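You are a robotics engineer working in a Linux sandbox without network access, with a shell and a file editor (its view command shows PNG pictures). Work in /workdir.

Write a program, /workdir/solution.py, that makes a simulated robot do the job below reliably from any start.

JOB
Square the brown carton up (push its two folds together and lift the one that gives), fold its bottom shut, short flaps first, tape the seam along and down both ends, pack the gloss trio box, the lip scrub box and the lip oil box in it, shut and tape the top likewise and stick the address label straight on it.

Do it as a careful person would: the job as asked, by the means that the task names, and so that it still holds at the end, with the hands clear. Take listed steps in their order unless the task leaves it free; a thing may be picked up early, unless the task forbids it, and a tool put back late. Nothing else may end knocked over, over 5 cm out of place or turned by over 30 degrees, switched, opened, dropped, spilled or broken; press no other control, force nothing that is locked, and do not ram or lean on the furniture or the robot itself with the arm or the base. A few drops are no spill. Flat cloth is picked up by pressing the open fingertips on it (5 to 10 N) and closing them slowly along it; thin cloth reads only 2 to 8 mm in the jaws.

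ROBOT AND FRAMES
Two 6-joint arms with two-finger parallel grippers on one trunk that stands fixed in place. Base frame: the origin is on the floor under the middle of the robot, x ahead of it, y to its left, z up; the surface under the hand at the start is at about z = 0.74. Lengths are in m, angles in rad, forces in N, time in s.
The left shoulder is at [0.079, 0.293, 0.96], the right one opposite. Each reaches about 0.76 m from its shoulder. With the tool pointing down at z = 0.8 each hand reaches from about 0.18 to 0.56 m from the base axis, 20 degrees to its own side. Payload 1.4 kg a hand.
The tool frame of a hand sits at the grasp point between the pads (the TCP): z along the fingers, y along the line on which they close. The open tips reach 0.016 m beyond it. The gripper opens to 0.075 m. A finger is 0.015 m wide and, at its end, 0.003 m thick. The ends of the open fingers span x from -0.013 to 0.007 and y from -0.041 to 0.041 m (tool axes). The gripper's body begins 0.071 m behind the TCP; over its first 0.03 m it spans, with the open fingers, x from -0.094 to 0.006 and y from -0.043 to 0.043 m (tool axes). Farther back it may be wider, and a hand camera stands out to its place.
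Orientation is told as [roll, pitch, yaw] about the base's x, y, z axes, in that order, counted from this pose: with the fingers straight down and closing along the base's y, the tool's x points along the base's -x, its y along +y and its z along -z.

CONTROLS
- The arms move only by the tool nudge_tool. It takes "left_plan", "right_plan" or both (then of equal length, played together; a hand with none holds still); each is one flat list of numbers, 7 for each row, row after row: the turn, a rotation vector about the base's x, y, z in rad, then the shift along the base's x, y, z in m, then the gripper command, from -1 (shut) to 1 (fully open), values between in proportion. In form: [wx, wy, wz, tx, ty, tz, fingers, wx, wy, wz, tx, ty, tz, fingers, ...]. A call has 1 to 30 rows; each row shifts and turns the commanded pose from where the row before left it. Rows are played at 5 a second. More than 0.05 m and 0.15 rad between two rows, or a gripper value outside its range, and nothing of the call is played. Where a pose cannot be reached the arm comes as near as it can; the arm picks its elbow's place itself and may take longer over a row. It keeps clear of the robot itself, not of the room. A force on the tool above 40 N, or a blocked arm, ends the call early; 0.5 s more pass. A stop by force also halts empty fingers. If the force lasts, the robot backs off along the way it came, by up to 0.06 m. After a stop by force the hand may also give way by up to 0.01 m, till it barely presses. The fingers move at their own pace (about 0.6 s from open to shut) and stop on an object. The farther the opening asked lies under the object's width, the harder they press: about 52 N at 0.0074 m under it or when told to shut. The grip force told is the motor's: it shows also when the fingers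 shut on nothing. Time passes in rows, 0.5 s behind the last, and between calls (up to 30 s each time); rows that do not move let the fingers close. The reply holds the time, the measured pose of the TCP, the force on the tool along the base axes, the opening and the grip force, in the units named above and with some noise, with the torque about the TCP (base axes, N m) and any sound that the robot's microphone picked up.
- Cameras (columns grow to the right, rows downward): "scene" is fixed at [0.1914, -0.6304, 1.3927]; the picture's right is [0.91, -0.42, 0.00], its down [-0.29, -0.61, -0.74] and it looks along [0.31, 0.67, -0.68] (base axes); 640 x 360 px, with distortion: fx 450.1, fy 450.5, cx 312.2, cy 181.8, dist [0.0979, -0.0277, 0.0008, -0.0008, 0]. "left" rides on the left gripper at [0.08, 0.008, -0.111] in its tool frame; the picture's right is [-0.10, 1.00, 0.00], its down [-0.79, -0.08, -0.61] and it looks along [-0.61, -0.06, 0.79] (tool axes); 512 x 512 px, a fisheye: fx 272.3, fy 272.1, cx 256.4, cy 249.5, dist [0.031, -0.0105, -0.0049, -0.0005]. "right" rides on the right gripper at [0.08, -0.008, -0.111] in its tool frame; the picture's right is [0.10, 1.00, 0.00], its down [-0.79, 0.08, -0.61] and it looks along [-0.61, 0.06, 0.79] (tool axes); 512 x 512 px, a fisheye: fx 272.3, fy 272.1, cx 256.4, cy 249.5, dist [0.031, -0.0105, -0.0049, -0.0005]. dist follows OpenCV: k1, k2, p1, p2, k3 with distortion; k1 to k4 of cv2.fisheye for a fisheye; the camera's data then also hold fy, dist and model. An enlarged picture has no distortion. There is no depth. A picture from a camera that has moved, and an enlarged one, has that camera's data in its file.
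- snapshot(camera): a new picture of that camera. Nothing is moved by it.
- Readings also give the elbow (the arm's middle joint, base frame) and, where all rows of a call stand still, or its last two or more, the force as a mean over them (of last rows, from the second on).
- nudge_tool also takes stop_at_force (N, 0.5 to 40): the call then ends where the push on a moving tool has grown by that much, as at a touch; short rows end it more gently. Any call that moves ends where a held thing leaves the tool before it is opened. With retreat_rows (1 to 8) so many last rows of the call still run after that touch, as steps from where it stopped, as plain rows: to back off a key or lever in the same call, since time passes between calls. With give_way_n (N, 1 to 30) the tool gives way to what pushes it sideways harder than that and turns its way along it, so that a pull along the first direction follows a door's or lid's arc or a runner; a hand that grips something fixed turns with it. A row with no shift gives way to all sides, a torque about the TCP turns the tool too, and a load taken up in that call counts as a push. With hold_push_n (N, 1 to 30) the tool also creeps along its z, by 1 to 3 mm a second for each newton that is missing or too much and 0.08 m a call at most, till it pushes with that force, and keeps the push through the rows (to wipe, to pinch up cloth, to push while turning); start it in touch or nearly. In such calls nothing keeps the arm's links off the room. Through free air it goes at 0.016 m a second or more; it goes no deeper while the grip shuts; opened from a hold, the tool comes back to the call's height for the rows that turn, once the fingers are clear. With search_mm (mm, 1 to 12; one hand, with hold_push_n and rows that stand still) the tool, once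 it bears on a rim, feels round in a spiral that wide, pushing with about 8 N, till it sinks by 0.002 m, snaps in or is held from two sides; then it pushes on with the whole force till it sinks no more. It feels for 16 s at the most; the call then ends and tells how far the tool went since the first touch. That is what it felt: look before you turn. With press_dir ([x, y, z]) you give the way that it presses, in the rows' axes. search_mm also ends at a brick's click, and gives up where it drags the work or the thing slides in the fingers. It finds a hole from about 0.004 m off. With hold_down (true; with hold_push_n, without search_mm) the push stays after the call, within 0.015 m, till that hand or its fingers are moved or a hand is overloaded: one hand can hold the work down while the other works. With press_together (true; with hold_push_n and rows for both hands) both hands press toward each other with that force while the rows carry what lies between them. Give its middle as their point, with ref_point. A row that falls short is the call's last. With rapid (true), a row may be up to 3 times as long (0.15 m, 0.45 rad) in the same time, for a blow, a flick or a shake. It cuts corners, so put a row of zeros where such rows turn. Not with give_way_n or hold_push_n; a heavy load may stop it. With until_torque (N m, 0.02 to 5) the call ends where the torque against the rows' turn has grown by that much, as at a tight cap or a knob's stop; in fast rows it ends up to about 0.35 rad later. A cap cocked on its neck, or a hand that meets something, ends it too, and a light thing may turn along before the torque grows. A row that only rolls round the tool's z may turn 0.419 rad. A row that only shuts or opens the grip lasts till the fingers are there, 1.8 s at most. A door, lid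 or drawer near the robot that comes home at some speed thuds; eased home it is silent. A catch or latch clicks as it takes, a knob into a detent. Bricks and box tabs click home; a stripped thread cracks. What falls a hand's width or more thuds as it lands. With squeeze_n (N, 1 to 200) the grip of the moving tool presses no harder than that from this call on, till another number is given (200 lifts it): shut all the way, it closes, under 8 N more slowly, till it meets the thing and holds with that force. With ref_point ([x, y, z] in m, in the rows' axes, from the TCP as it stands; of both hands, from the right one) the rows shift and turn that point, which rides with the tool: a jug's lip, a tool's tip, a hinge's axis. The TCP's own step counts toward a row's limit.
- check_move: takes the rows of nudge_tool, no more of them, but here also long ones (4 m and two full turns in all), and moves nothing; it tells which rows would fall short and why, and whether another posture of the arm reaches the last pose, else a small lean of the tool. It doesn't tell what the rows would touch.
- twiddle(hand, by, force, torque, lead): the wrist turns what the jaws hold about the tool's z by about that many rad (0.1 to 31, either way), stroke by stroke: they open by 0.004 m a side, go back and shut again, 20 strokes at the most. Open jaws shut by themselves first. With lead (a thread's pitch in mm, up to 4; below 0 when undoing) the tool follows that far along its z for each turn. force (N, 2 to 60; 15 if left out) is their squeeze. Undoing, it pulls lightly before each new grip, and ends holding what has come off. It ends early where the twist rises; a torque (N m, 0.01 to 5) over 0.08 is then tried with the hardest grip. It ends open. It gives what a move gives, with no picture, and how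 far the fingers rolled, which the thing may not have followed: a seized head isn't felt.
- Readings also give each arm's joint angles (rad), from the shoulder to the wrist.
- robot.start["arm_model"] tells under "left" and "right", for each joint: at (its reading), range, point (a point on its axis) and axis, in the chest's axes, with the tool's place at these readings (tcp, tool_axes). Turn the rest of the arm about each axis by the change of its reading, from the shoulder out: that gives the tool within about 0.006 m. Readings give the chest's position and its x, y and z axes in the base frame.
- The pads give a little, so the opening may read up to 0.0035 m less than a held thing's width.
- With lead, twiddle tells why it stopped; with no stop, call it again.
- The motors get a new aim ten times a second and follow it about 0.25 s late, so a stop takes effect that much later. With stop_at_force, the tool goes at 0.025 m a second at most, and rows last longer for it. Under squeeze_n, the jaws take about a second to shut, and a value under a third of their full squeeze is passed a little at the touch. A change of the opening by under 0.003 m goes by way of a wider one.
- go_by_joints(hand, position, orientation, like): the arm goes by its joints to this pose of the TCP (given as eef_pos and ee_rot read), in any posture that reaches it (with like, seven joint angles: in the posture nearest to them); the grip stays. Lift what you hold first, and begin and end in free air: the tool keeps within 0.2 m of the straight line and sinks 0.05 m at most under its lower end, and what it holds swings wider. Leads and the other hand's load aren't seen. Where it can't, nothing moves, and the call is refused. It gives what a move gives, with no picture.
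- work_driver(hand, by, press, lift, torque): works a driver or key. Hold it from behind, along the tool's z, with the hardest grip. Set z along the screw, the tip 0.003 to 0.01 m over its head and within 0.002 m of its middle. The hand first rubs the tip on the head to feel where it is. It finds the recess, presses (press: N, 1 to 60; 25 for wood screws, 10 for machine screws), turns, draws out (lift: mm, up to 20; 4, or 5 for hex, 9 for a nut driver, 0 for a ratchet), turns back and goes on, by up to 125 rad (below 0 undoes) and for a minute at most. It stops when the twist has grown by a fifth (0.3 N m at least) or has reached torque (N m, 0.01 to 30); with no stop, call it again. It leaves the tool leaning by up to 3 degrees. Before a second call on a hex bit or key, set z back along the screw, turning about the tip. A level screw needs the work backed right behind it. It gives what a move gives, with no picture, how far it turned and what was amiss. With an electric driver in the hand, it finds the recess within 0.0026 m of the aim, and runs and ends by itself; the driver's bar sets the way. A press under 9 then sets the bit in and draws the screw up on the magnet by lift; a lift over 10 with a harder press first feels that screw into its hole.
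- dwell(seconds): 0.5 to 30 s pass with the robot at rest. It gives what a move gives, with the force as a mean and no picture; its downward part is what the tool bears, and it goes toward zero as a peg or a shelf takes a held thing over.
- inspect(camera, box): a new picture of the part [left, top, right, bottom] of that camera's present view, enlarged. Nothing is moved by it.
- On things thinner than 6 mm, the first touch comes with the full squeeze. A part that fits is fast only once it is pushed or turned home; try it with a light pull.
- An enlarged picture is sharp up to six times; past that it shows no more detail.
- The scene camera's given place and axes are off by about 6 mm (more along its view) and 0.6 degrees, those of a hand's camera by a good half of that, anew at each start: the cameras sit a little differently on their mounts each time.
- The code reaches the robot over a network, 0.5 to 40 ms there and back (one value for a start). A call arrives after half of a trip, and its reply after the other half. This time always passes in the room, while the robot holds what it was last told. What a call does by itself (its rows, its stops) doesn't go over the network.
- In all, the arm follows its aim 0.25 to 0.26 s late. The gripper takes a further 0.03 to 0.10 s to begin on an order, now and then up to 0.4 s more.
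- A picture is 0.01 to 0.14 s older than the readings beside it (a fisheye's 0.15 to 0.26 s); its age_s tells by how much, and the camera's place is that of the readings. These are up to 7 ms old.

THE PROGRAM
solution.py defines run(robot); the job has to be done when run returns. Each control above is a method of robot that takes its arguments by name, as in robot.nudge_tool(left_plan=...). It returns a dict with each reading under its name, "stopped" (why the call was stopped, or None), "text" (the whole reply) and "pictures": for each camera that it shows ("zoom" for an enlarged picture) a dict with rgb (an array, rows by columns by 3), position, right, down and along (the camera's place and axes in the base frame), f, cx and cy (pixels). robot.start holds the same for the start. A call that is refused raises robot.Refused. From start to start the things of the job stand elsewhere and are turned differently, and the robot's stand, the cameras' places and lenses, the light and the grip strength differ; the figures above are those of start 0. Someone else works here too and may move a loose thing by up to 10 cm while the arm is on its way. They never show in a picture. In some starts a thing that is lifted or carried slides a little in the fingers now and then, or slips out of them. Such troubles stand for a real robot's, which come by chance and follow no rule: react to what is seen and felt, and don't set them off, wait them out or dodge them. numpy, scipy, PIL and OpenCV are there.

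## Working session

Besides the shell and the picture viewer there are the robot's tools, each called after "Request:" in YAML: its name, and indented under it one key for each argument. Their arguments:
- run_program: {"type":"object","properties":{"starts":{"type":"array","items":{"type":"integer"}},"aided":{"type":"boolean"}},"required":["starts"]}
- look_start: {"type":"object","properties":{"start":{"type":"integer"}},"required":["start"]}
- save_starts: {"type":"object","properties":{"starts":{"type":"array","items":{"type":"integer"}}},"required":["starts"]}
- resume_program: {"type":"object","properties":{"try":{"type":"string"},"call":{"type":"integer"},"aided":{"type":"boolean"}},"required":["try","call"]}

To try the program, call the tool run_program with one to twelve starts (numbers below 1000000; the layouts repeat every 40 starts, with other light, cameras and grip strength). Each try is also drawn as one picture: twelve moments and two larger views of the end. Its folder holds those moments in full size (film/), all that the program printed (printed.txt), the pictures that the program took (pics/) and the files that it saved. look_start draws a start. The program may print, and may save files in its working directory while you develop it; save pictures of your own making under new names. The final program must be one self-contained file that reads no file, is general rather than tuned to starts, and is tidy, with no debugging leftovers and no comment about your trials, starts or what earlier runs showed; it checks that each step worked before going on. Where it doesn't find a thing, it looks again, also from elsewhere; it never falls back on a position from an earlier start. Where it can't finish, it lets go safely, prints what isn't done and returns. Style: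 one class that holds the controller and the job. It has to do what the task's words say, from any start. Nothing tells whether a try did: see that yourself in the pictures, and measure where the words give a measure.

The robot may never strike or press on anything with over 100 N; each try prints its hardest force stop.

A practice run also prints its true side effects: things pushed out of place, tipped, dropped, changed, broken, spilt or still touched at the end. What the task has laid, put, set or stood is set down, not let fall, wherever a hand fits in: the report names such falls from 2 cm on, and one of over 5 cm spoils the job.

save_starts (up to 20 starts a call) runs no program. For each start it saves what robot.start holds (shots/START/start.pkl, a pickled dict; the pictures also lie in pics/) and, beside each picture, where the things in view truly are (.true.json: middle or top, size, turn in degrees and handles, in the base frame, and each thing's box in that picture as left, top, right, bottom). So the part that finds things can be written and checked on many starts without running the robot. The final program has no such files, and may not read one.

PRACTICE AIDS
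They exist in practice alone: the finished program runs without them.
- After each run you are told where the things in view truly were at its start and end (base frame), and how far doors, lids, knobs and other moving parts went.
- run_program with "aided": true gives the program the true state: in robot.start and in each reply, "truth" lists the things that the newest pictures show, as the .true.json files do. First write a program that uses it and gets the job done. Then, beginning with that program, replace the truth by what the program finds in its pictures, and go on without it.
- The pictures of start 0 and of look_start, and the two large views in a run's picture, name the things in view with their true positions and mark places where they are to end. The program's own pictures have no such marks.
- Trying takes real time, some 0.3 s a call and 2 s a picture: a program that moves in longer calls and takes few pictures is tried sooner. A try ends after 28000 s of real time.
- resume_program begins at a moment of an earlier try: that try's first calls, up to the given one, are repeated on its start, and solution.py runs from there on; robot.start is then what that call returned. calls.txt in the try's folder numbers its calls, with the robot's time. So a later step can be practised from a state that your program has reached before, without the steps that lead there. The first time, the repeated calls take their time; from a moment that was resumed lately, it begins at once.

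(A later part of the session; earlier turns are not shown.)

```bash
cd /workdir; cat src/c_move.py
```

```text
class Packer:
    """The controller and the job."""

    def __init__(self, robot):
        self.robot, self.reading = robot, robot.start
        self.rng = np.random.default_rng(0)
        self.error = {h: np.zeros(18) for h in HANDS}
        self.arm = dict(ARMS)
        self.wood = {h: np.zeros(3) for h in HANDS}
        self.bias = {h: np.zeros(6) for h in HANDS}
        self.held = {h: None for h in HANDS}
        self.sent = {h: self.read_pose(h) for h in HANDS}
        self.target, self.mount = {}, {}
        for h in HANDS:
            self.stay(h, opening(self.width(h)))
        self.room = {'table': Box(vec(.6, 0, TABLE - .1), np.eye(3), vec(1, 2, .1)),
                     'trunk': Box(vec(-.025, 0, .86), np.eye(3), vec(.197, .425, .025)),
                     'mast': Box(vec(-.1, 0, 1.3), np.eye(3), vec(.08, .08, .5))}
        self.table_top = self.carton = self.gun_home = self.zone = None
        self.spots, self.heard = {}, ''

    # ------------------------------------------------------------ moving

    def read_pose(self, h):
        R = Rotation.from_euler('xyz', self.reading[h + '_ee_rot']).as_matrix() * vec(-1, 1, -1)
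        return np.array(self.reading[h + '_eef_pos']), R

    def joints(self, h):
        return inverse(ARMS[h], *self.read_pose(h))[0] + self.error[h][:6]

    def pose(self, h):
        return Way(*forward(self.arm[h], self.joints(h))[:2])

    def wanted(self, h):
        return Way(*forward(self.arm[h], self.target[h].q)[:2])

    def lag(self, h, at=TIP):
        """How far the tool's point `at` has still to go to where it is wanted."""
        wanted, pose = self.wanted(h), self.pose(h)
        return wanted.p + wanted.R @ at - pose.p - pose.R @ at

    def width(self, h):
        return self.reading[h + '_grip_width']

    def stay(self, h, grip):
        """Makes the posture in which the arm stands its target."""
        self.target[h] = Target(self.joints(h), np.zeros(6), np.zeros(6), grip)
        self.bias[h] = np.zeros(6)

    def wait(self, seconds):
        self.reading = self.robot.dwell(seconds=seconds)

    def command_for(self, h, target):
        """The pose to send so that the soft joints come to rest at the target and exert its wrench."""
        wrench, held = target.wrench, self.held[h]
        if held:
            wrench = wrench + held.weight * np.r_[EZ, np.cross(forward(self.arm[h], target.q)[1] @ held.balls[:, :3].mean(0), EZ)]
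        friction = FRICTION * vec(1, 1 + 1.05 * max(np.sin(target.q[1]), -.3), 1, 1, 1, 1)
        q = (target.q - self.error[h][:6] + self.bias[h] + friction * target.side
             + jacobian(self.arm[h], target.q).T @ wrench / STIFFNESS)
        return forward(ARMS[h], np.clip(q, LIMITS[:, 0] + .005, LIMITS[:, 1] - .005))[:2]

    def trim(self, h, free=(), at=TIP):
        """Makes up for what the joints trail by, but not for a trail of the point `at` along the directions `free`."""
        target = self.target[h]
        error = target.q - self.joints(h)
        if len(free):
            J = jacobian(self.arm[h], target.q)
            N = np.array(free) @ (J[:3] + np.cross(J[3:].T, self.wanted(h).R @ at).T)
            error = error - (N / STIFFNESS).T @ np.linalg.solve((N / STIFFNESS) @ N.T, N @ error)
        most = vec(4, 4, 4, 12, 12, 12) * DEG
        self.bias[h] = np.clip(self.bias[h] + .7 * error, -most, most)
        self.target[h] = target._replace(side=np.clip(target.side + error / (.4 * DEG), -1, 1))

    def settle(self, *hands):
        """Trims the arms till they stand where they are wanted."""
        for _ in range(4):
            off = [h for h in hands if length(self.lag(h)) > .004]
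            for h in off:
                self.trim(h)
            if off:
                self.play([{h: self.target[h] for h in off}] * 2)

    @staticmethod
    def next_target(before, q, wrench, grip):
        return Target(q, np.clip(before.side + (q - before.q) / (.15 * DEG), -1, 1), wrench, grip)

    def rows_for(self, targets):
        """Up to a call's rows for the targets: each hand's numbers, the poses that they command, and the target's index."""
        rows, sent = [], {h: self.sent[h] for h in targets[0]}
        for i, target in enumerate(targets[:30]):
            step = {}
            for h in sent:
                p, R = self.command_for(h, target[h])
                step[h] = np.r_[turn_of(R @ sent[h][1].T), p - sent[h][0]]
            n = int(max(max(length(x[:3]) / .149, length(x[3:]) / .0495) for x in step.values())) + 1
            if len(rows) + n > 30:
                break
            for _ in range(n):
                sent = {h: (sent[h][0] + x[3:] / n, turn(x[:3] / n) @ sent[h][1]) for h, x in step.items()}
                rows.append(({h: [*map(float, x / n), float(target[h].grip)] for h, x in step.items()}, sent, i))
        return rows

    def play(self, targets):
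        """Sends a list of joint targets, one for each moving hand in each row, and goes on past a few that fall short."""
        patience = 8
        while targets:
            rows = self.rows_for(targets)
            self.reading = self.robot.nudge_tool(**{h + '_plan': [x for row in rows for x in row[0][h]] for h in targets[0]})
            self.heard += ''.join(re.findall('heard: .*', self.reading['text']))
            short = dict(re.findall(r'(left|right) hand out of reach.*?row (\d+)', self.reading['text']))
            _, sent, i = rows[min(map(int, short.values()), default=len(rows)) - 1]
            self.sent.update(sent)
            self.target.update(targets[i])
            if self.reading['stopped']:
                for h in sent:
                    self.sent[h] = self.read_pose(h)
                    self.stay(h, self.target[h].grip)
                raise Trouble(f"a move was stopped ({self.reading['stopped']})")
            for h in short:
                self.reconcile(h, 1)
            targets, patience = targets[i + 1:], patience - len(short)
            if patience < 0:
                raise Trouble('an arm cannot follow its way')

    def move(self, paths, speed=.1, spin=.6, rest=1):
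        """Moves the hands together along straight lines through their waypoints."""
        paths = {h: path if isinstance(path, list) else [path] for h, path in paths.items()}
        now, targets, count = {h: self.target[h] for h in paths}, [], max(map(len, paths.values()))
        for i in range(count):
            stretches, rows = {}, 1
            for h, path in paths.items():
                way, (p0, R0) = path[min(i, len(path) - 1)], forward(self.arm[h], now[h].q)[:2]
                p, R = p0 if way.p is None else way.p, R0 if way.R is None else way.R
                force = np.zeros(3) if way.force is None else way.force
                start, rotation = p0 + R0 @ way.at, turn_of(R @ R0.T)
                shift, change = p + R @ way.at - start, np.r_[force, np.cross(R @ way.at, force)] - now[h].wrench
                stretches[h] = way, start, shift, R0, rotation, now[h], change
                rows = max(rows, 5 * length(shift) / speed, 5 * length(rotation) / spin, length(change[:3]) / 4)
            for t in pace(rows, i == count - 1):
                for h, (way, start, shift, R0, rotation, first, change) in stretches.items():
                    R = turn(rotation * t) @ R0
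                    q, margin = inverse(self.arm[h], start + shift * t - R @ way.at, R)
                    if margin < -4 * DEG:
                        raise Trouble(f'the {h} arm cannot reach a place on its way')
                    grip = first.grip if way.grip is None else way.grip
                    now[h] = self.next_target(now[h], q, first.wrench + change * t, grip)
                targets.append(dict(now))
        self.play(targets + targets[-1:] * rest)

    def jaws(self, h, grip):
        self.play([{h: self.target[h]._replace(grip=grip)}] * 5)

    def balls(self, h, q=None, grip=None):
        target = self.target[h]
        return arm_balls(self.arm[h], target.q if q is None else q, target.grip if grip is None else grip,
                         self.held[h] and self.held[h].balls)

    def clearance(self, h, q, grip=None, ignore=(), touching=False):
        """Least distance of the arm in the postures q from the room and the other arm."""
        centres, radii = self.balls(h, q, grip)
        if touching:
            radii[FINGER_ENDS] = -1
        joints, t = forward(self.arm[h], q)[2], np.linspace(0, 1, 5)[:, None]
        boxes = [box for name, box in self.room.items() if not name.startswith(ignore)]
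        gaps = [(box_gap(box, centres) - radii).min(-1) for box in boxes]
        gaps.append(ball_gap((centres[..., :-11, :], radii[:-11]), (joints[..., 1:2, :] * (1 - t) + joints[..., 2:3, :] * t, t[:, 0] * 0 + .052)))
        gaps.append(dot(joints[..., 4, :] - self.arm[h].root, heading(q[..., :1] / DEG)) - .08)
        if 'arm' not in ignore:
            gaps.append(ball_gap((centres, radii), self.balls(OTHER[h])) - .01)
        return np.min(gaps, 0)

    def postures(self, h, paths):
        return inverse(self.arm[h], np.array([[way.p for way in path] for path in paths]),
                       np.array([[way.R for way in path] for path in paths]))

    def rate(self, h, paths, ignore=(), room=.015):
        """For each path: 1 where it keeps well off the joints' limits and the room, below 0 where it does not."""
        q, margin = self.postures(h, paths)
        score = np.minimum(margin.min(1) / (20 * DEG), 1)
        score[np.abs(np.diff(q, axis=1)).max((1, 2), initial=0) > 2.2] = -1
        some = score > 0
        if some.any():
            gap = self.clearance(h, q[some], paths[0][0].grip, ignore, True).min(1)
            score[some] = np.minimum(score[some], gap / room)
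        return score

    def best_of(self, h, options, path_of, ignore=(), room=.015):
        """The best rating of an option's path, earlier options being preferred, and that option."""
        score = self.rate(h, [path_of(option) for option in options], ignore, room) - np.linspace(0, .3, len(options))
        return score.max(), options[score.argmax()]

    def choose(self, h, options, path_of, ignore=(), room=.015):
        score, option = self.best_of(h, options, path_of, ignore, room)
        if score < -.45:
            raise Trouble(f'the {h} hand finds no room for its work')
        return option

    def rate_pair(self, options, path_of, ignore=(), room=.015):
        """The best rating of two paths that the hands follow together, and each hand's option for it."""
        kept, scores, balls = [], [], []
        for h in HANDS:
            paths = [path_of(h, option) for option in options[h]]
            score = self.rate(h, paths, ignore + ('arm',), room) - np.linspace(0, .3, len(paths))
            best = np.argsort(-score)[:30]
            kept.append([options[h][i] for i in best])
            scores.append(score[best])
            balls.append(self.balls(h, self.postures(h, [paths[i] for i in best])[0], paths[0][0].grip))
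        gaps = np.array([ball_gap((centres, balls[0][1]), balls[1]).min(-1) for centres in balls[0][0]])
        worst = np.minimum(np.minimum.outer(*scores), gaps / .025)
        i, j = np.unravel_index(np.argmax(worst + .1 * np.add.outer(*scores)), worst.shape)
        return worst[i, j], {'left': kept[0][i], 'right': kept[1][j]}

    def choose_pair(self, options, path_of, ignore=(), room=.015):
        score, chosen = self.rate_pair(options, path_of, ignore, room)
        if score < -.4:
            raise Trouble('the two hands find no room for their work')
        return chosen

    def route(self, h, goal, grip):
        """The postures by which the arm gets to the goal and keeps off everything."""
        start, t = self.target[h].q, np.linspace(0, 1, 16)[:, None]
        ends = self.clearance(h, np.array([start, goal]), grip)

        def cost(*via):
            legs = list(zip((start, *via), (*via, goal)))
            q = np.concatenate([a + (b - a) * t for a, b in legs])
            p = forward(self.arm[h], q)[0]
            need = np.minimum(ends[0] + .3 * length(p - p[0]), ends[1] + .3 * length(p - p[-1])) - .003
            lack = (np.minimum(need, .03) - self.clearance(h, q, grip)).max()
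            return max(lack, 0), sum(np.abs(b - a).max() for a, b in legs)

        best, best_via = cost(), []
        for i in range(600):
            if best[0] == 0 and (i == 0 or i > 50):
                break
            if len(best_via) and i % 2:
                around, spread = best_via, .3
            else:
                shares = vec(.5) if i % 4 else vec(.1, .9)
                around, spread = start + (goal - start) * shares[:, None] + vec(0, -.15, -.1, 0, 0, 0), 1
            via = around + spread * vec(.3, .35, .35, .35, .3, .15) * self.rng.normal(size=around.shape)
            via = np.clip(via, LIMITS[:, 0] + .25, LIMITS[:, 1] - .25)
            tried = cost(*via)
            if tried < best:
                best, best_via = tried, via
        if best[0] > .015:
            raise Trouble(f'the {h} arm finds no free way')
        return [*best_via, goal]

    def go(self, h, way, spin=.9):
        """Takes the hand through free air to the waypoint."""
        goal, margin = inverse(self.arm[h], way.p, way.R)
        if margin < -2 * DEG:
            raise Trouble(f'the {h} arm cannot reach its place')
        now, targets = self.target[h], []
        grip = now.grip if way.grip is None or self.held[h] else way.grip
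        self.bias[h] = np.zeros(6)
        for q in self.route(h, goal, max(grip, now.grip)):
            q0 = now.q
            rows = max(5 * (np.abs(q - q0) * vec(1, 1, 1, .8, .8, .7)).max() / spin,
                       length(forward(self.arm[h], q)[0] - forward(self.arm[h], q0)[0]) / (.06 * spin), 1)
            for t in pace(rows, q is goal):
                now = self.next_target(now, q0 + (q - q0) * t, np.zeros(6), grip)
                targets.append({h: now})
        self.play(targets + targets[-1:])
        self.reconcile(h, .1 if self.held[h] else .2)

    def reconcile(self, h, share):
        """Draws the record of the commanded pose, which rows only add to, toward the pose that the arm bears out."""
        (p, R), (p0, R0) = self.command_for(h, self.target[h]._replace(q=self.joints(h))), self.sent[h]
        self.sent[h] = p0 + share * (p - p0), turn(share * turn_of(R @ R0.T)) @ R0

    def arrive(self, h, way, spin=.9):
        self.go(h, way, spin)
        self.settle(h)
```

```bash
cd /workdir; cat src/d_see.py
```

```text
    # ------------------------------------------------------------ looking

    def view_of(self, h):
        picture, (p, R) = self.reading['pictures'][h], self.read_pose(h)
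        axes = np.c_[picture['right'], picture['down'], picture['along']]
        self.mount[h] = Camera((picture['position'] - p) @ R, R.T @ axes,
                               [picture[k] for k in ('f', 'fy', 'cx', 'cy')] + list(picture['dist']))
        view = View(h, inverse(ARMS[h], p, R)[0], self.mount[h], np.log(picture['rgb'].astype(np.float32) + 8))
        camera, blind = self.camera(view), blind_spots(view.mount, opening(self.width(h)), view.image.shape[:2])
        centres, radii = self.balls(OTHER[h])
        sizes = 1.2 * camera.lens[0] * (radii + .012) / length(centres - camera.p)
        for pixel, size in zip(project(camera, centres), sizes):
            cv2.circle(blind, pixel.astype(int), int(size), 1, -1)
        view.image[blind > 0] = np.nan
        return view

    def snap(self, h):
        self.wait(.5)
        self.reading = {**self.reading, **self.robot.snapshot(camera=h)}
        return self.view_of(h)

    def camera(self, view):
        return camera_of(view, self.error[view.hand])

    def perch(self, h, azimuth, pitch, z=1.01):
        """A waypoint high over the near part of the table; the azimuth counts outward."""
        out = heading(azimuth if h == 'left' else -azimuth)
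        return Way(at_height(ARMS[h].root + out * .26, z), frame_zx(mix(-EZ, out, pitch), -out), 1)

    def rest(self, h):
        self.go(h, self.perch(h, -5 if h == 'left' else 25, 15))

    def glance(self, h, azimuth, pitch):
        self.go(h, self.perch(h, azimuth, pitch))
        return self.snap(h)

    def view_ways(self, h, centre, leans, distances):
        """Waypoints within easy reach from which the camera looks at the centre."""
        draws = self.rng.uniform((0, 0, leans[0], distances[0]), (360, 360, leans[1], distances[1]), (2500, 4))
        ways = [gaze_at(centre, mix(-EZ, heading(a), lean), distance, heading(b)) for a, b, lean, distance in draws]
        score = self.rate(h, [[way] for way in ways], room=.045)
        ways = [way for way, x in zip(ways, score) if x > min(.7, score.max() - .1)]
        if score.max() < .3:
            raise Trouble(f'the {h} camera cannot be brought near enough')
        return ways, np.array([inverse(self.arm[h], way.p, way.R)[0] for way in ways])

    def look(self, h, points, leans=(0, 60), ignore=(), side=EZ):
        """A picture, rather from that side, in which as many of the points as may be are in clear sight."""
        centre = points.mean(0)
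        ways, q = self.view_ways(h, centre, leans, length(points - centre).max() + vec(.13, .33))
        blind = cv2.dilate(blind_spots(self.mount[h], 1, (512, 512)), np.ones((25, 25)))
        cameras = [carried(self.mount[h], way.p, way.R) for way in ways]
        pixels = np.array([project(camera, points) for camera in cameras])
        columns, rows = np.moveaxis(np.clip(pixels, 10, 501).astype(int), -1, 0)
        lost = (blind[rows, columns] > 0) | (np.abs(pixels - 256) > 246).any(-1)
        solids = [box for name, box in self.room.items() if not name.startswith(('table', *ignore))]
        lost |= np.array([hidden(camera.p, points, solids) for camera in cameras])
        rays = np.array([camera.p - centre for camera in cameras])
        cost = lost.mean(1) + .12 * np.abs(q - self.target[h].q).max(1) + .7 * length(rays) - .3 * unit(rays) @ side
        self.go(h, ways[cost.argmin()])
        return self.snap(h)

    def tints_at(self, view, points, solids=()):
        camera = self.camera(view)
        found = tints(colours(cv2.blur(view.image, (3, 3)), project(camera, points))) - self.wood[view.hand]
        found[hidden(camera.p, points, solids)] = np.nan
        return found

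    def chart(self, views, colour, points):
        """How like the colour each point is, from -.5 to .5; 0 where it is not seen."""
        total, weights = 0, 1e-4
        for view in views:
            like = likeness(self.tints_at(view, points, [self.room['trunk']]), colour) - .5
            weight = np.isfinite(like) * unit(self.camera(view).p - points)[..., 2] ** 4
            total, weights = total + np.nan_to_num(like) * weight, weights + weight
        return (total / weights).astype(np.float32)

    def seek(self, name, views, guess, within, turns=None):
        """Where the thing's colours are best seen round the guess, and how well."""
        thing = THINGS[name]
        cell = .0035 + .015 * min(thing.half[:2])
        points = square_grid(int((within + thing.half.max()) / cell), cell) + guess.c
        allowed = length(points - guess.c) < within
        charts = [self.chart(views, mark.colour, points + EZ * mark.middle[2]) for mark in thing.marks]
        if name == 'table':
            charts = [np.maximum(charts[0], -.1)]
        else:
            allowed &= self.on_table(points, 0)
        yaws = yaw_of(guess.R[:, 0]) + vec(*(thing.turns if turns is None else turns))
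        score, index, yaw = best_match(charts, cell, thing.marks, yaws, allowed)
        return Box(points.reshape(-1, 3)[index], yawed(yaw), thing.half), score

    def fit(self, views, names, model, spreads, reach, wobble=WOBBLE):
        images = [(view.image, cut_out(view.image, self.wood[view.hand], names) if names else view.image) for view in views]
        return fit_edges(images, [self.camera(view) for view in views], model, spreads, reach, self.rng, wobble)

    def fit_thing(self, name, box, views, spread, reach, wobble=WOBBLE):
        """The thing's box, shifted and turned so that its edges lie on those in the pictures, and the fit."""
        def box_at(x):
            return Box(box.c + vec(x[0], x[1], 0), yawed(x[2]) @ box.R, box.half)

        def model(x, eye):
            edges, solids = THINGS[name].shape((eye - box.c) @ box.R)
            c, R, _ = box_at(x)
            return placed(edges, c, R), [moved(solid, c, R) for solid in solids]

        fit = self.fit(views, THINGS[name].colours, model, vec(1, 1, .7 / box.half[0] / DEG) * spread, reach, wobble)
        return box_at(fit.x), fit

    def gauge(self, h, centre, count):
        """Pictures of the centre from postures that differ as much as they can."""
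        ways, q = self.view_ways(h, centre, (0, 52), (.25, .4))
        J = np.array([np.c_[jacobian(self.arm[h], x), np.eye(6)[:, :2] * .5] for x in q]) * vec(10, 10, 10, 3, 3, 3)[:, None]
        known, chosen, views = np.eye(8), [], []
        for _ in range(count):
            gains = known + np.swapaxes(J, 1, 2) @ J
            chosen.append(np.argmax(np.linalg.slogdet(gains)[1] - 9 * np.isin(range(len(q)), chosen)))
            known = gains[chosen[-1]]
        for i in sorted(chosen, key=lambda i: q[i, 5]):
            self.go(h, ways[i])
            views.append(self.snap(h))
        self.rest(h)
        return views

    def calibrate(self, views, anew):
        """Finds the errors of the arms and their cameras from pictures of the flat carton."""
        start, sights = self.room['flat carton'], []
        if anew:
            guess = start._replace(R=self.table_top.R @ yawed(-90))
            boxes = [self.seek('flat carton', [view], guess, .13)[0] for view in views]
            start = min(boxes, key=lambda box: np.median([apart(box, other) for other in boxes]))
        for view in views:
            box = self.seek('flat carton', [view], start, .1, range(-16, 17, 4))[0] if anew else start
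            fit = self.fit_thing('flat carton', box, [view], 1e-6, 40 if anew else 20, WOBBLE * (12 if anew else 2.5))[1]
            if np.nanmean(fit.support) > .2 and np.isfinite(fit.support).mean() > .45:
                doubt = np.linalg.inv(fit.information[3:, 3:] + np.eye(6) * 1e3) + np.diag(WOBBLE * .7) ** 2
                camera = carried(fit.cameras[0], -box.c @ box.R, box.R.T)
                sights.append((view, camera, np.linalg.cholesky(np.linalg.inv(doubt))))
        if not sights:
            raise Trouble('the flat carton is not seen')

        def unpack(x):
            box = Box(start.c + vec(x[0], x[1], 0) * .1, yawed(x[2] * 20) @ start.R, start.half)
            return box, dict(zip(HANDS, x[3:].reshape(2, -1) * ERROR_SPREADS))

        def misses(x):
            (box, error), rows = unpack(x), []
            for view, camera, weights in sights:
                seen, due = carried(camera, box.c, box.R), camera_of(view, error[view.hand])
                rows.append(np.r_[(due.p - seen.p) @ seen.R, turn_of(seen.R.T @ due.R)] @ weights)
            return np.array(rows)

        x = np.zeros(3 + 2 * len(ERROR_SPREADS))
        J = np.stack([(misses(step) - misses(x)) * 100 for step in np.eye(len(x)) * .01], -1)
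        for _ in range(15):
            miss = misses(x)
            trust = 1 / (1 + (length(miss) / max(5, 1.5 * np.median(length(miss)))) ** 2)
            weighted = (J * trust[:, None, None]).reshape(-1, len(x))
            x -= np.linalg.solve(weighted.T @ weighted + np.eye(len(x)), weighted.T @ (miss * trust[:, None]).ravel() + x)
        if min(sum(sight[0].hand == h and off < 9 for sight, off in zip(sights, length(miss))) for h in HANDS) < 5:
            raise Trouble('the flat carton is not seen well enough to gauge the arms')
        self.room['flat carton'], self.error = unpack(x)
        for h in HANDS:
            self.arm[h] = arm_of(h, self.error[h])
            self.stay(h, 1)
        return length(miss)

    def on_table(self, points, margin):
        table = self.table_top
        return (np.abs((points - table.c) @ table.R)[..., :2] < table.half[:2] - margin).all(-1)

    def chart_room(self, views):
        """Finds the table, with the walls and the clutter beside it, and the leaflet."""
        self.table_top = c, R, half = self.seek('table', views, block((.55, -.15, TABLE), (0, 0, 0)), .3)[0]
        self.room['side wall'] = moved(block((.3, half[1] + .2, 0), (1, .2, 1)), c, R)
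        self.room['rear wall'] = moved(block((half[0] + .2, 0, 0), (.2, 1, 1)), c, R)
        self.room['clutter'] = moved(block((0, -half[1] - .3, 0), (.4, .24, .12)), c, R)
        c, R, _ = self.seek('leaflet', views, Box(c + R[:, 0] * .14, R @ yawed(-90), half), .16)[0]
        self.room['leaflet'] = moved(block((0, .02, .16), (.23, .025, .17)), c, R @ turn(-34 * DEG * EX))

    def gauge_wood(self, views):
        """The tint of the table's wood in each camera: it is brighter than most of what lies before the robot."""
        for h in HANDS:
            found = np.vstack([self.tints_at(view, square_grid(30, .01) * (.7, 1.2, 0) + (.45, -.12, TABLE)).reshape(-1, 3)
                               for view in views if view.hand == h])
            found = found[np.isfinite(found[:, 0])]
            low, high = np.percentile(found[:, 0], (55, 90))
            self.wood[h] = self.wood[h] + np.median(found[(found[:, 0] > low) & (found[:, 0] < high)], 0)

    def overview(self, glances):
        self.rest('right')
        views = []
        for h in HANDS:
            views += [self.glance(h, *aim) for aim in glances[h]]
            self.rest(h)
        return views

    def find(self, name, views):
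        """Seeks a thing all over the table, in further pictures if need be."""
        R = self.room[name].R if name in self.room else self.table_top.R @ yawed(-90)
        guess = Box(self.table_top.c + EZ * THINGS[name].half[2], R, THINGS[name].half)
        for glances in (None, FURTHER_GLANCES):
            views += self.overview(glances) if glances else []
            box, score = self.seek(name, views, guess, .7)
            if score > (.2 if name in ('label feeder', 'flat carton') else .3):
                self.room[name] = box
                return
        raise Trouble(f'the {name} is not found')

    def recognize(self, name, views):
        """Takes the thing's place from pictures that show it from near by; tells whether it was where it was thought."""
        before = self.room[name]
        box, score = self.seek(name, views, before, .13)
        box, fit = self.fit_thing(name, box, views, *((.004, 14) if name in BOXES else (.008, 24)))
        if score < .24 or np.nanmean(fit.support) < .15:
            return None
        self.room[name] = box
        return apart(before, box)

    def locate(self, name, *hands):
        """Looks at a thing from near by, again if it has been moved, and all over the table if it is gone."""
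        for _ in range(4):
            moved_by = self.recognize(name, [self.look(h, corners(self.room[name]), ignore=[name]) for h in hands])
            if moved_by is None:
                self.find(name, self.overview(GLANCES))
            elif moved_by < .045:
                return self.room[name]
        raise Trouble(f'the {name} is not seen clearly')

    def see_gun_in_hand(self):
        """Corrects the grasp by what the gun has slid and turned in the jaws."""
        view, (name, _, grasp, _, _), (p, R) = self.snap('right'), self.held['right'], self.pose('right')[:2]

        def grasp_at(x):
            return grasp._replace(p=grasp.p + vec(x[0], 0, x[1]), R=turn(EY * x[2] * DEG) @ grasp.R)

        def model(x, eye):
            axes = R @ grasp_at(x).R.T
            return placed(GUN_EDGES, p - axes @ grasp_at(x).p, axes), []

        fit = self.fit([view], [], model, vec(.005, .004, 1.5), 40, WOBBLE / 3)
        self.hold('right', name, self.held['right'].origin, grasp_at(fit.x))

    def set_carton(self, carton):
        self.carton = carton
        self.room.pop('flat carton', None)
        self.room.update(panels(carton))

    def fit_carton(self, guess, views, skew, flaps):
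        """How well a carton near the guess fits the pictures, and that carton; skew and flaps are these angles' spreads."""
        def carton_at(x):
            return settled(Carton(guess.c + vec(x[0], x[1], 0), yawed(x[2]) @ guess.R, guess.skew + x[3],
                                  guess.flaps + vec(x[4:], OPEN)))

        def model(x, eye):
            boxes = panels(carton_at(x)).values()
            return edges_of(boxes, .016), boxes

        fit = self.fit(views, [], model, np.r_[.02, .02, 8, skew, np.ones(4) * flaps], 80)
        points = model(fit.x, None)[0].points
        cells = np.vstack([np.rint(project(camera, points) / 20) + 1000 * i for i, camera in enumerate(fit.cameras)])
        support = np.full(len(cells), np.nan)
        np.fmax.at(support, np.unique(cells, axis=0, return_inverse=True)[1].ravel(), fit.support)
        return np.nanmean(support), carton_at(fit.x)

    def see_carton(self, others=(), skew=2, flaps=3):
        """Takes the carton's place and angles from new pictures; it may also be in one of the other states."""
        for _ in range(3):
            states = [self.carton, *others]
            points = np.vstack([corners(box) for box in panels(self.carton).values()])
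            views = [self.look(h, points, (25, 65), ['carton']) for h in HANDS]
            fits = [self.fit_carton(state, views, skew, flaps) for state in states]
            if max(support for support, _ in fits) < .45:
                for c, R, *angles in states * (24 // len(states)):
                    x, y, yaw = self.rng.normal(size=3) * (.06, .06, 12)
                    fits.append(self.fit_carton(Carton(c + vec(x, y, 0), yawed(yaw) @ R, *angles), views, skew, flaps))
            support, carton = max(fits, key=lambda fit: fit[0])
            self.set_carton(carton)
            if support > .38 and length(carton.c - states[0].c) < .05 and length(turn_of(carton.R @ states[0].R.T)) < .5:
                return views
        raise Trouble('the carton is not seen clearly')

    def bare_seam(self):
        """For places 5 mm apart, along the seam and down both ends: whether they look like the card beside them."""
        (c, R, _, _), contrast = self.carton, np.nan
        along, across = np.meshgrid(np.linspace(-.145, .145, 59), (-.045, -.011, .011, .045))
        points = c + np.stack([np.clip(along, -.114, .114), across, TOP - np.maximum(np.abs(along) - .114, 0)], -1) @ R.T
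        for h, k in zip(HANDS, (-1, 1)):
            view = self.look(h, points[:, along[0] * k > .02].reshape(-1, 3), (25, 65), side=R[:, 0] * k * 4 + EZ * 2)
            tint = self.tints_at(view, points, [Box(c, R, vec(.113, .083, .053))])
            contrast = np.fmax(contrast, length((tint[1:3] - tint[::3]) * (.3, 1, 1)).min(0))
        return contrast < .08

    def is_taped(self):
        return np.convolve(self.bare_seam(), np.ones(3)).max() < 3

    def is_packed(self, name):
        """Whether the box's colour is seen inside the carton."""
        c, R, _, _ = self.carton
        points = c + square_grid(20, .005) * (1, .7, 0) @ R.T
        view = self.look('left', points[::8, ::8].reshape(-1, 3), (0, 25))
        like = likeness(self.tints_at(view, points, panels(self.carton).values()), THINGS[name].colours[0])
        return np.nansum(like) > 25
```

```bash
cd /workdir; cat src/bb_things.py; sed -n 1,400p src/z_dev.py
```

```text
# ---------------------------------------------------------------- the things

# Half the size of a thing that stands on the table, its colours, its coloured rectangles, the turns at which it is sought,
# and a function that gives its edges and solids for an eye; all in its own frame.
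Thing = namedtuple('Thing', 'half colours marks turns shape')
# A level rectangle of one colour; a framed one has another colour all round it.
Mark = namedtuple('Mark', 'colour middle half framed', defaults=(True,))


def block(centre, half):
    return Box(vec(*centre), np.eye(3), vec(*half))


def flat_shape(eye):
    """Edges and creases of the flat carton; x runs from the fold under its upper short wall to the other fold."""
    def at(x, y):
        return vec(x, y, min((x + .19) / .16, 1) * .0056)

    edges = [edge(at(.19, -.048), at(.19, .048), EX, STEP), edge(at(-.03, -.045), at(-.03, .045), EX, LINE)]
    for k in (1, -1):
        edges += [edge(at(.188, k * .052), at(.188, k * .128), EX, STEP),
                  edge(at(-.187, k * .0465), at(-.033, k * .0465), EY, LINE),
                  edge(at(-.027, k * .05), at(.187, k * .05), EY, LINE),
                  edge(at(-.03, k * .055), at(-.03, k * .125), EX, LINE)]
        facing = (eye[1] * k - .13) / eye[2]
        if facing < 0:
            edges += [edge(at(-.027, k * .13), at(.187, k * .13), EY * k, STEP),
                      edge(at(-.187, k * .1265), at(-.033, k * .1265), EY * k, STEP)]
        else:
            edges += [edge(vec(-.187, k * .13, -.007), vec(.027, k * .13, -.007), EY * k, STEP)]
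        if facing > .3:
            edges += [edge(at(-.027, k * .13), at(.187, k * .13), -EY * k, STEP)]
    height = -.007 * (eye[0] < -.19)
    return joined(edges + [edge(vec(-.189, -.125, height), vec(-.189, .125, height), -EX, STEP)]), []


def plain_box(colour, *half):
    box = block((0, 0, 0), half)
    return Thing(box.half, [colour], [Mark(colour, (0, 0, z), half[:2]) for z in (half[2], -half[2])],
                 np.arange(-90, 90, 9) * (.5 if half[0] == half[1] else 1), lambda eye: (edges_of([box], .007), [box]))


ROLLER, ROLL, GUN_WEIGHT = vec(.141, -.05, 0), vec(.036, .009, 0), 4.5
HANDLE = block((-.0915, -.017, 0), (.0615, .0105, .017))
GUN_EDGES = joined([circle(ROLL + EZ * .024, .052, 40), circle(ROLL + EZ * .0243, .036, 32),
                    circle(ROLL + EZ * .028, .0134, 12), circle(ROLLER + EZ * .025, .012, 12), edges_of([HANDLE], .009)])
GUN_BALLS = np.array([[x, -.017, 0, .019] for x in (-.14, -.11, -.08, -.05)]
                     + [[*(ROLL + heading(a) * .026), .032] for a in range(0, 360, 60)]
                     + [[x, y, z, .012] for x, y in ((.141, -.05), (.118, -.034), (.1, -.02)) for z in (-.018, .018)])
LABEL = block((0, -.026, .0375), (.038, .057, .0002))
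FEEDER = block((0, .004, 0), (.06, .055, .037))
BOXES = ('gloss trio box', 'lip scrub box', 'lip oil box')
THINGS = {
    'flat carton': Thing(vec(.19, .13, .007), ['card'], [Mark('card', (0, 0, 0), (.19, .13))], range(-88, 90, 4), flat_shape),
    'gloss trio box': plain_box('pink', .0525, .025, .013),
    'lip oil box': plain_box('yellow', .0475, .016, .016),
    'lip scrub box': plain_box('green', .026, .026, .02),
    'tape gun': Thing(vec(.154, .063, .029), ['red', 'tape', 'black'],
                      [Mark('red', (.036, .009, .026), (.034, .034)), Mark('red', (-.09, -.017, .015), (.06, .012))],
                      range(-180, 180, 6), lambda eye: (GUN_EDGES, [HANDLE, block(ROLL, (.04, .04, .022))])),
    'label feeder': Thing(vec(.06, .085, .038), ['white', 'black'],
                          [Mark('white', LABEL.c, LABEL.half[:2]), Mark('black', (0, .045, .037), (.055, .011), False)]
                          + [Mark('black', (x, 0, .037), (.009, .05), False) for x in (-.05, .05)],
                          range(-90, 90, 6), lambda eye: (edges_of([LABEL, FEEDER], .009), [LABEL, FEEDER])),
    'label': plain_box('white', .057, .038, .0002),
    'table': Thing(vec(.36, .6, 0), [], [Mark('wood', (0, 0, 0), (.36, .6), False)], range(-60, 60, 2), None),
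    'leaflet': Thing(vec(.21, .03, 0), [], [Mark('white', (0, .03, 0), (.21, .03)), Mark('wood', (0, -.015, 0), (.21, .015), False)],
                     range(-21, 22, 3), None)}

# The set-up carton: the middle of its walls; its axes, along its long walls, across them and along the tube; how far
# it is off square; and the angles of the two short and the two long flaps, at the upper and at the lower end.
Carton = namedtuple('Carton', 'c R skew flaps')
BOARD, FLAP, TOP = .0035, .08, .0535
# The angles of an end's flaps at the stages of shutting it.
STAGES = OPEN, *_ = (0, 0, 0, 0), (50, 50, 0, 0), (86, 86, 0, 0), (88, 88, 52, 52), (90, 90, 90, 90)


def panels(carton):
    """The carton's walls and flaps, by name."""
    (u, f, w), found = carton.R.T, {}
    across, square = mix(f, u, carton.skew), mix(u, -f, carton.skew)
    for i, (middle, inward) in enumerate(((u * .11, -square), (u * -.11, square), (across * .08, -f), (across * -.08, f))):
        kind, width, height = ('short', .08, .0465) if i < 2 else ('long', .11, .05)
        side = np.cross(w, inward)
        found[f'carton wall {i}'] = Box(carton.c + middle - inward * BOARD / 2, np.stack([inward, side, w], 1),
                                        vec(BOARD / 2, width + .002, height))
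        for end, out, angle in zip(('upper', 'lower'), (w, -w), carton.flaps[:, i]):
            along, face = mix(out, inward, angle), mix(inward, -out, angle)
            found[f'carton {end} {kind} flap {i}'] = Box(
                carton.c + middle + out * height + along * FLAP / 2 - face * BOARD / 2,
                np.stack([face, side, along], 1), vec(BOARD / 2, width - .002, FLAP / 2))
    return found


def settled(carton):
    """The carton, set down on the table."""
    lowest = min(box.c[2] - np.abs(box.R[2]) @ box.half for box in panels(carton).values())
    return carton._replace(c=carton.c + EZ * (TABLE - lowest))


def lying(flat, skew):
    """The tube that the flat carton makes when its lower wall stays in place."""
    u, w, _ = flat.R.T
    return settled(Carton(flat.c - u * .08 * (1 + sin(skew)), np.c_[u, -EZ, w], skew, np.zeros((2, 4))))


def faced_up(carton):
    """A standing carton with the end that is on top as its upper end and its long axis pointing to the right."""
    c, R, skew, flaps = carton
    if R[2, 2] < -.5:
        R, skew, flaps = R * vec(1, -1, -1), -skew, flaps[::-1, [0, 1, 3, 2]]
    if R[2, 2] > .5 and R[:, 0] @ heading(-60) < 0:
        R, flaps = R * vec(-1, -1, 1), flaps[:, [1, 0, 3, 2]]
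    return Carton(c, R, skew, flaps)


def on(box, grasp, lift=0, force=None):
    """The waypoint for a grasp that is given in the frame of the box."""
    return Way(box.c + box.R @ grasp.p + EZ * lift, box.R @ grasp.R, grasp.grip, force)


def between(a, b, share):
    """The box that is part of the way from a to b."""
    return Box(a.c + (b.c - a.c) * share, turn(turn_of(b.R @ a.R.T) * share) @ a.R, a.half)


def apart(a, b):
    """How far the farthest corner of a box lies from where it was."""
    return length(corners(a) - corners(b)).max()


def finger_on(h, box, hold, lift=0, force=None):
    """Shut fingers on a point of the box, leaning away from their arm's root and rolled as the hold tells."""
    point, lean, roll = hold
    p = box.c + box.R @ point
    out = unit(at_height(p - ARMS[h].root, 0))
    return poke(p + EZ * lift, frame_zx(mix(-EZ, out, lean), -out) @ yawed(roll), -EZ, force)


def holds_at(points):
    return [(point, lean, roll) for point in points for lean in (10, 25, 38, 48, -12, -28) for roll in (0, 45, -45, 90, -90)]


def balls_of(name):
    """The balls that cover a thing that is carried, in its own frame."""
    return GUN_BALLS if name == 'tape gun' else np.c_[corners(block((0, 0, 0), THINGS[name].half - .008)), [.008] * 8]


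def symmetries(name):
    """The turns that leave a small box as it was."""
    return range(0, 360, 90 if THINGS[name].half[0] == THINGS[name].half[1] else 180)


def grasps_on(name, leans):
    """The ways to take a small box across its width, in its own frame."""
    half = THINGS[name].half
    return [Way(EZ * max(.024 - half[2], half[2] - .004), frame_zy(mix(-EZ, heading(yaw), lean), heading(yaw + 90)), 1)
            for lean in leans for yaw in symmetries(name)]


def gun_grasps(side):
    """The ways to take the gun's handle: with the hand's camera toward the nose (-1) or away from it (1)."""
    return [Way(vec(-.045, -.017, -.004), frame_zy(mix(-EZ, EX, lean), EY * side), .6)
            for lean in ((15, 20, 10) if side < 0 else (0, 10, 20, 30, -10, 40))]


# Balls that cover the flat carton, and these with the room that squaring it up takes.
FLAT_BALLS = np.array([[x, y, 0, .06] for x in np.linspace(-.15, .15, 5) for y in (-.09, 0, .09)])
SQUARING_BALLS = np.vstack([FLAT_BALLS, [[-.22, y, 0, .07] for y in (-.07, .07)], [[-.28, .045, .04, .07], [.2, 0, 0, .07]]])
ACROSS, ASLANT = -90, -32
FIRST_TOUCH = .038, 7
# Where a kind of work is best done: a place or that of other work, the carton's yaw, balls that cover the room that it takes,
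# the least distance from the table's edge, and the greatest from the left arm's root.
Work = namedtuple('Work', 'wish yaw balls margin reach')
WORK = {'squaring': Work((.41, -.14), ACROSS, SQUARING_BALLS, .11, 1),
        'short flaps': Work((.39, -.01), ACROSS, np.array([[0, 0, 0, .17]]), .095, 1),
        'long flaps': Work((.42, -.04), ASLANT, np.array([[0, 0, 0, .19]]), .13, 1),
        'packing': Work('short flaps', ACROSS, np.array([[x, y, 0, .06] for x in (-.075, .075) for y in (-.045, .045)]), .085, .445)}
# Where the left hand works most easily.
HANDY = vec(.35, .26, TABLE)
# The leans of the hand that packs a box, and of the hand that only moves it.
UPRIGHT = (0, 4, -4)
LEANING = UPRIGHT + (15, -15, 25, -25, 35, -35, 45, -45)
# Where each box lies in the carton: across it, and over its floor.
STOWAGE = {'gloss trio box': (-.028, 0), 'lip scrub box': (-.034, .026), 'lip oil box': (.034, 0)}
# Azimuth and pitch of the pictures that give the overview.
GLANCES = {'left': ((-40, 3), (-45, 44), (0, 14), (-10, 44)), 'right': ((-35, 8), (-25, 42), (20, 34), (45, 5))}
FURTHER_GLANCES = {'left': ((-70, 25), (-25, 25), (15, 0)), 'right': ((-5, 15), (50, 25), (75, 0))}



# ================================================================ development shim (not in the final program)
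import builtins, pickle, sys, os, glob, time, traceback
np.set_printoptions(precision=4, suppress=True, linewidth=200)
LOG = None
def log(*a):
    builtins.print(*a, file=LOG, flush=True)
def I(x): return ','.join(str(int(round(v))) if np.isfinite(v) else 'nan' for v in np.ravel(x))
def plain(x):
    if isinstance(x, tuple) and hasattr(x, '_fields'): return {'__nt': type(x).__name__, 'v': [plain(v) for v in x]}
    if isinstance(x, dict): return {k: plain(v) for k, v in x.items()}
    if isinstance(x, (list, tuple)): return type(x)(plain(v) for v in x)
    return x
def unplain(x):
    if isinstance(x, dict) and '__nt' in x: return globals()[x['__nt']](*[unplain(v) for v in x['v']])
    if isinstance(x, dict): return {k: unplain(v) for k, v in x.items()}
    if isinstance(x, (list, tuple)): return type(x)(unplain(v) for v in x)
    return x
def caller(n=1):
    f = sys._getframe(2); names = []
    while f and len(names) < n:
        if f.f_code.co_name not in ('play', 'move', 'go', 'snap', 'view_of', 'attempt', '<lambda>', '<listcomp>', 'look', 'glance', 'jaws', 'choose', 'choose_pair'): names.append(f'{f.f_code.co_name}:{f.f_lineno}')
        f = f.f_back
    return '<'.join(names)
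def flat_true(T):
    a = []; b = []
    for k, p in (('', (0, 0)), (' left wall', (-.03, 0)), (' back wall', (.16, 0)), (' right wall', (.19, 0)), (' back top flap', (.16, .0905)), (' back bottom flap', (.16, -.0905)), (' front top flap', (0, .0905)), (' front bottom flap', (0, -.0905)), (' left top flap', (-.03, .087)), (' left bottom flap', (-.03, -.087)), (' right top flap', (.19, .087)), (' right bottom flap', (.19, -.087))):
        if 'brown carton' + k in T: a.append(complex(*p)); b.append(complex(*T['brown carton' + k]['centre'][:2]))
    if len(a) < 3: return None
    a = np.array(a); b = np.array(b); r = ((b - b.mean()) * np.conj(a - a.mean())).sum(); r /= abs(r); c = b.mean() - r * (a.mean() - .08)
    return Box(vec(c.real, c.imag, TABLE + .007), yawed(np.angle(r) / DEG), THINGS['flat carton'].half)
SIDES = ('right', 'left', 'front', 'back')
def tube_true(T, old):
    """the true carton in its own frame (z toward the top); angles that are not listed stay as in old"""
    flaps = old.flaps.copy() if old else np.zeros((2, 4)); skew = old.skew if old else 0
    for e, end in enumerate(('top', 'bottom')):
        for i, side in enumerate(SIDES):
            if f'brown carton {side} {end} flap' in T: flaps[e, i] = T[f'brown carton {side} {end} flap']['now']
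    for side, k in (('left', 1), ('right', 1), ('back', -1)):
        if f'brown carton {side} wall' in T: skew = k * (T[f'brown carton {side} wall']['now'] - 90)
    P = panels(Carton(0 * EZ, np.eye(3), skew, flaps)); a = []; b = []
    for i, side in enumerate(SIDES):
        kind = 'short' if i < 2 else 'long'
        for mine, name in ((f'carton wall {i}', f'brown carton {side} wall' if side != 'front' else 'brown carton'), (f'carton upper {kind} flap {i}', f'brown carton {side} top flap'), (f'carton lower {kind} flap {i}', f'brown carton {side} bottom flap')):
            if name in T: a.append(P[mine].c); b.append(T[name]['centre'])
    if len(a) < 4: return None
    a = np.array(a); b = np.array(b); R = Rotation.align_vectors(b - b.mean(0), a - a.mean(0))[0].as_matrix()
    return Carton(b.mean(0) - R @ a.mean(0), R, skew, flaps)
def like(t, mine):
    """the true carton, with its axes named as in mine"""
    c, R, skew, flaps = t
    if R[:, 2] @ mine.R[:, 2] < 0: R, skew, flaps = R * vec(1, -1, -1), -skew, flaps[::-1, [0, 1, 3, 2]]
    if R[:, 0] @ mine.R[:, 0] < 0: R, flaps = R * vec(-1, -1, 1), flaps[:, [1, 0, 3, 2]]
    return Carton(c, R, skew, flaps)
class Spy:
    def __init__(s, robot): s.r, s.n, s.truth, s.start, s.Refused = robot, 0, {}, robot.start, robot.Refused; s.take(robot.start)
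    def take(s, reply):
        s.fresh = {t['name']: t for t in reply.get('truth') or []}; s.truth.update(s.fresh)
        return reply
    def __getattr__(s, name):
        def call(**k):
            s.n += 1
            r = s.take(getattr(s.r, name)(**k))
            for m in re.findall('(left|right) hand out of reach.*?: (row.*)', r['text']): log('SHORT', s.n, caller(4).split('<', 1)[-1], *m)
            return r
        return call
class Dev(Packer):
    USE_TRUTH = True
    def __init__(s, robot):
        super().__init__(Spy(robot)); s.pics = 0; s.frame = (0 * EZ, np.eye(3)); s.true_tube = None; s.first = 0; s.last_step = 99; s.seen = {}; s.sups = []
    def view_of(s, h):
        v = super().view_of(h); s.pics += 1; name = f'{s.pics:03d}_{h[0]}'; s.seen.update(s.robot.fresh)
        cv2.imwrite(name + '.png', s.reading['pictures'][h]['rgb'][:, :, ::-1])
        pickle.dump(plain(dict(view=v._replace(image=None), blind=np.packbits(np.isnan(v.image[..., 0])), truth=s.robot.truth, fresh=s.robot.fresh, state=s.state(), where=caller(3))), open(name + '.pkl', 'wb'))
        return v
    def state(s): return {k: v for k, v in s.__dict__.items() if k not in ('robot', 'reading', 'rng', 'seen', 'first', 'last_step')}
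    def mine(s, x): return x._replace(c=s.frame[0] + s.frame[1] @ x.c, R=s.frame[1] @ x.R)
    def true_box(s, name, T):
        if name == 'flat carton': b = flat_true(T); return b and s.mine(b)
        t = T.get(name.replace('tape', 'red tape'))
        if name == 'label feeder':
            t = T.get('address label')
            return t and s.mine(Box(vec(*t['centre']) - yawed(t['yaw']) @ LABEL.c, yawed(t['yaw']), THINGS[name].half))
        return t and s.mine(Box(vec(*t['centre']), yawed(t['yaw']), THINGS[name].half))
    def miss(s, name, T):
        t, b = s.true_box(name, T), s.room[name]
        if not t: return '?'
        return f"{I((b.c - t.c)[:2] * 1e3)} {wrap(yaw_of(b.R[:, 0]) - yaw_of(t.R[:, 0]), 90 if 'scrub' in name else 180 if 'box' in name else 360):.1f}"
    def calibrate(s, views, anew):
        miss = super().calibrate(views, anew); t = flat_true(s.robot.truth); b = s.room['flat carton']
        if t: R = b.R @ t.R.T; s.frame = (b.c - R @ t.c, R); log('cal', len(views), I(miss), 'frame', I((b.c - t.c) * 1e3), round(yaw_of(R[:, 0]), 1))
        return miss
    def seek(s, name, views, guess, within, turns=None):
        r = super().seek(name, views, guess, within, turns); s.score = r[1]; return r
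    def fit(s, *a, **k):
        r = super().fit(*a, **k); s.support = np.nanmean(r.support); return r
    def find(s, name, views):
        try: super().find(name, views)
        except Trouble:
            t = s.true_box(name, s.robot.truth); log('NOT FOUND', name)
            if not (t and s.USE_TRUTH): raise
            s.room[name] = t
        log('find', name, round(s.score, 2), s.miss(name, s.robot.truth), 'at', I(s.room[name].c[:2] * 1e3), I(yaw_of(s.room[name].R[:, 0])))
    def recognize(s, name, views):
        r = super().recognize(name, views); T = s.seen; s.seen = {}
        log(f'  #{s.pics} recognize', name, f'{s.score:.2f} {s.support:.2f} moved', r and round(r * 1e3), 'err', s.miss(name, T), 'at', I(s.room[name].c[:2] * 1e3), I(yaw_of(s.room[name].R[:, 0])), caller())
        return r
    def look(s, h, *a, **k):
        if sys._getframe(2).f_code.co_name != 'x' and h == 'left': s.seen = {}
        return super().look(h, *a, **k)
    def fit_carton(s, *a):
        r = super().fit_carton(*a); s.sups.append(r[0]); return r
    def is_packed(s, name):
        r = super().is_packed(name); t = tube_true(s.robot.fresh, s.true_tube); T = s.robot.truth
        if t: t = like(t, s.carton._replace(R=s.frame[1].T @ s.carton.R))
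        log(f'  #{s.pics} packed', r, *[f"{n.split()[1]} {I((vec(*T[n]['centre']) - t.c) @ t.R * 1e3)} {wrap(T[n]['yaw'] - yaw_of(t.R[:, 0]), 90):.0f}" for n in BOXES if t and n in s.robot.fresh])
        return r
    def show(s, c): return f"{I(c.c * 1e3)} u{I(c.R[:, 0] * 100)} skew {c.skew:.0f} flaps {I(c.flaps[0])}/{I(c.flaps[1])}"
    def see_carton(s, *a, **k):
        guess = s.carton; s.seen = {}; s.sups = []; r = super().see_carton(*a, **k); s.support = max(s.sups[-len(a[0]) - 1:] if a and len(s.sups) < 20 else s.sups); t = tube_true(s.seen, s.true_tube); c = s.carton
        if t:
            s.true_tube = t; t = like(s.mine(t), c); rot = turn_of(c.R @ t.R.T) / DEG
            log(f'  #{s.pics} carton true', s.show(t), f'| guess off {I((guess.c - t.c) * 1e3)} {I(turn_of(guess.R @ t.R.T) / DEG)} | fit {s.support:.2f}/{len(s.sups)} err', I((c.c - t.c) * 1e3), I(rot), f'{c.skew - t.skew:.0f}', I(c.flaps[0] - t.flaps[0]), caller())
            if s.USE_TRUTH and (length(c.c - t.c) > .012 or length(rot) > 5 or abs(c.skew - t.skew) > 6 or np.abs(c.flaps[0] - t.flaps[0]).max() > 15):
                s.set_carton(t._replace(R=turn(-rot * DEG * vec(-1, -1, 0)) @ t.R if length(rot[:2]) < 5 else t.R)); log('     (truth used)')
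        else: log(f'  #{s.pics} carton fit', s.show(c), f'{s.support:.2f}', caller())
        return r
    def play(s, targets):
        try: super().play(targets)
        except Trouble:
            log('STOP', caller(2), s.reading['time_s'], s.reading['stopped']); log({h: [I(t[h].q / DEG) for t in targets[::4]] for h in targets[0]}, {h: I(s.joints(h) / DEG) for h in HANDS}); raise
        ang = ' '.join(''.join(w[0] for w in k.split()[2:]) + f"={t['now']:.0f}" for k, t in s.robot.fresh.items() if 'now' in t and abs(t['now']) > 3)
        builtins.print(s.robot.n, f"t{s.reading['time_s']:.0f}", caller(2), *[f"{h[0]}:{I(s.pose(h).p * 1e3)} lag{I(s.lag(h) * 1e3)} F{I(s.reading[h + '_force'])} w{s.width(h) * 1e3:.0f} q{I(s.joints(h) / DEG)}" for h in targets[0]], ang, *re.findall('heard: .*', s.reading['text']), file=MOVES, flush=True)
    def roll_on(s, hold, along, over, pitch, *a):
        r = super().roll_on(hold, along, over, pitch, *a); at = s.gun_way(0, 0, 0).at
        builtins.print('     roller aim', I((along * 1e3, over * 1e3, pitch)), 'at', I(vec(*r) * 1e3), 'side', I(s.lag('right', at) @ s.carton.R[:, 1] * 1e3), s.true_roller(), file=MOVES, flush=True)
        return r
    def true_roller(s):
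        T = s.robot.fresh; g = T.get('red tape gun'); t = tube_true(T, s.true_tube)
        if not (g and t and g.get('handles')): return ''
        t = like(t, s.carton._replace(R=s.frame[1].T @ s.carton.R)); hd = g['handles'][0]; hd = hd['at'] if isinstance(hd, dict) and 'at' in hd else hd
        try: a = (vec(*g['centre']) - t.c) @ t.R * (-1, 1, 1); b = (vec(*hd) - t.c) @ t.R * (-1, 1, 1)
        except Exception: return str(g)
        d = a - b; ang = np.arctan2(d[2], d[0]) - np.arctan2(-.017, -.0915) - np.pi
        return f"| true gun c {I(a * 1e3)} handle {I(b * 1e3)} carton {I((s.mine(t).c - s.carton.c) @ s.carton.R * 1e3)} {I(turn_of(s.mine(t).R @ s.carton.R.T) / DEG)}"
    def bare_seam(s):
        r = super().bare_seam(); log(f'  #{s.pics} seam', ''.join('.' if x else '#' for x in r)); return r
    def steps(s): return super().steps()[s.first:s.last_step + 1]
    def mark(s, i, name):
        pickle.dump(plain(dict(state=s.state(), truth=s.robot.truth, n=s.robot.n)), open(f'step{i}.pkl', 'wb'))
        for f in (LOG, MOVES): builtins.print(f"STEP {i} {name} call {s.robot.n} t{s.reading['time_s']:.0f} real {time.time() - T0:.0f}", file=f, flush=True)
    def attempt(s, name, step):
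        i = [x[0] for x in Packer.steps(s)].index(name); s.mark(i, name)
        def logged():
            try: step()
            except Trouble as t: log('TROUBLE', t, [f'{x.name}:{x.lineno}' for x in traceback.extract_tb(t.__traceback__)[1:]]); raise
        r = super().attempt(name, logged)
        if r and i == s.last_step: s.mark(i + 1, 'next')
        return r
def run(robot):
    global LOG, MOVES, T0
    LOG = open('log.txt', 'w'); MOVES = open('moves.txt', 'w'); T0 = time.time()
    global FIRST_TOUCH
    k = int(re.findall(r'start(\d+)', os.getcwd() + ' start0')[0]); FIRST_TOUCH = [(.038, 7), (.048, 7), (.038, 4.5)][k % 3]; log('variant', os.getcwd(), FIRST_TOUCH)
    s = Dev(robot); s.last_step = LAST
    if RESUME:
        d = unplain(pickle.load(open(f'/workdir/runs/{RESUME[0]}/step{RESUME[1]}.pkl', 'rb'))); s.__dict__.update(d['state']); s.first = RESUME[1]; s.robot.n = d.get('n', 316); s.robot.truth = {**d['truth'], **s.robot.truth}
    try: s.work()
    except Exception: log(traceback.format_exc()); raise
    finally: log(f"END call {s.robot.n} t{s.reading['time_s']:.0f} real {time.time() - T0:.0f}")
```

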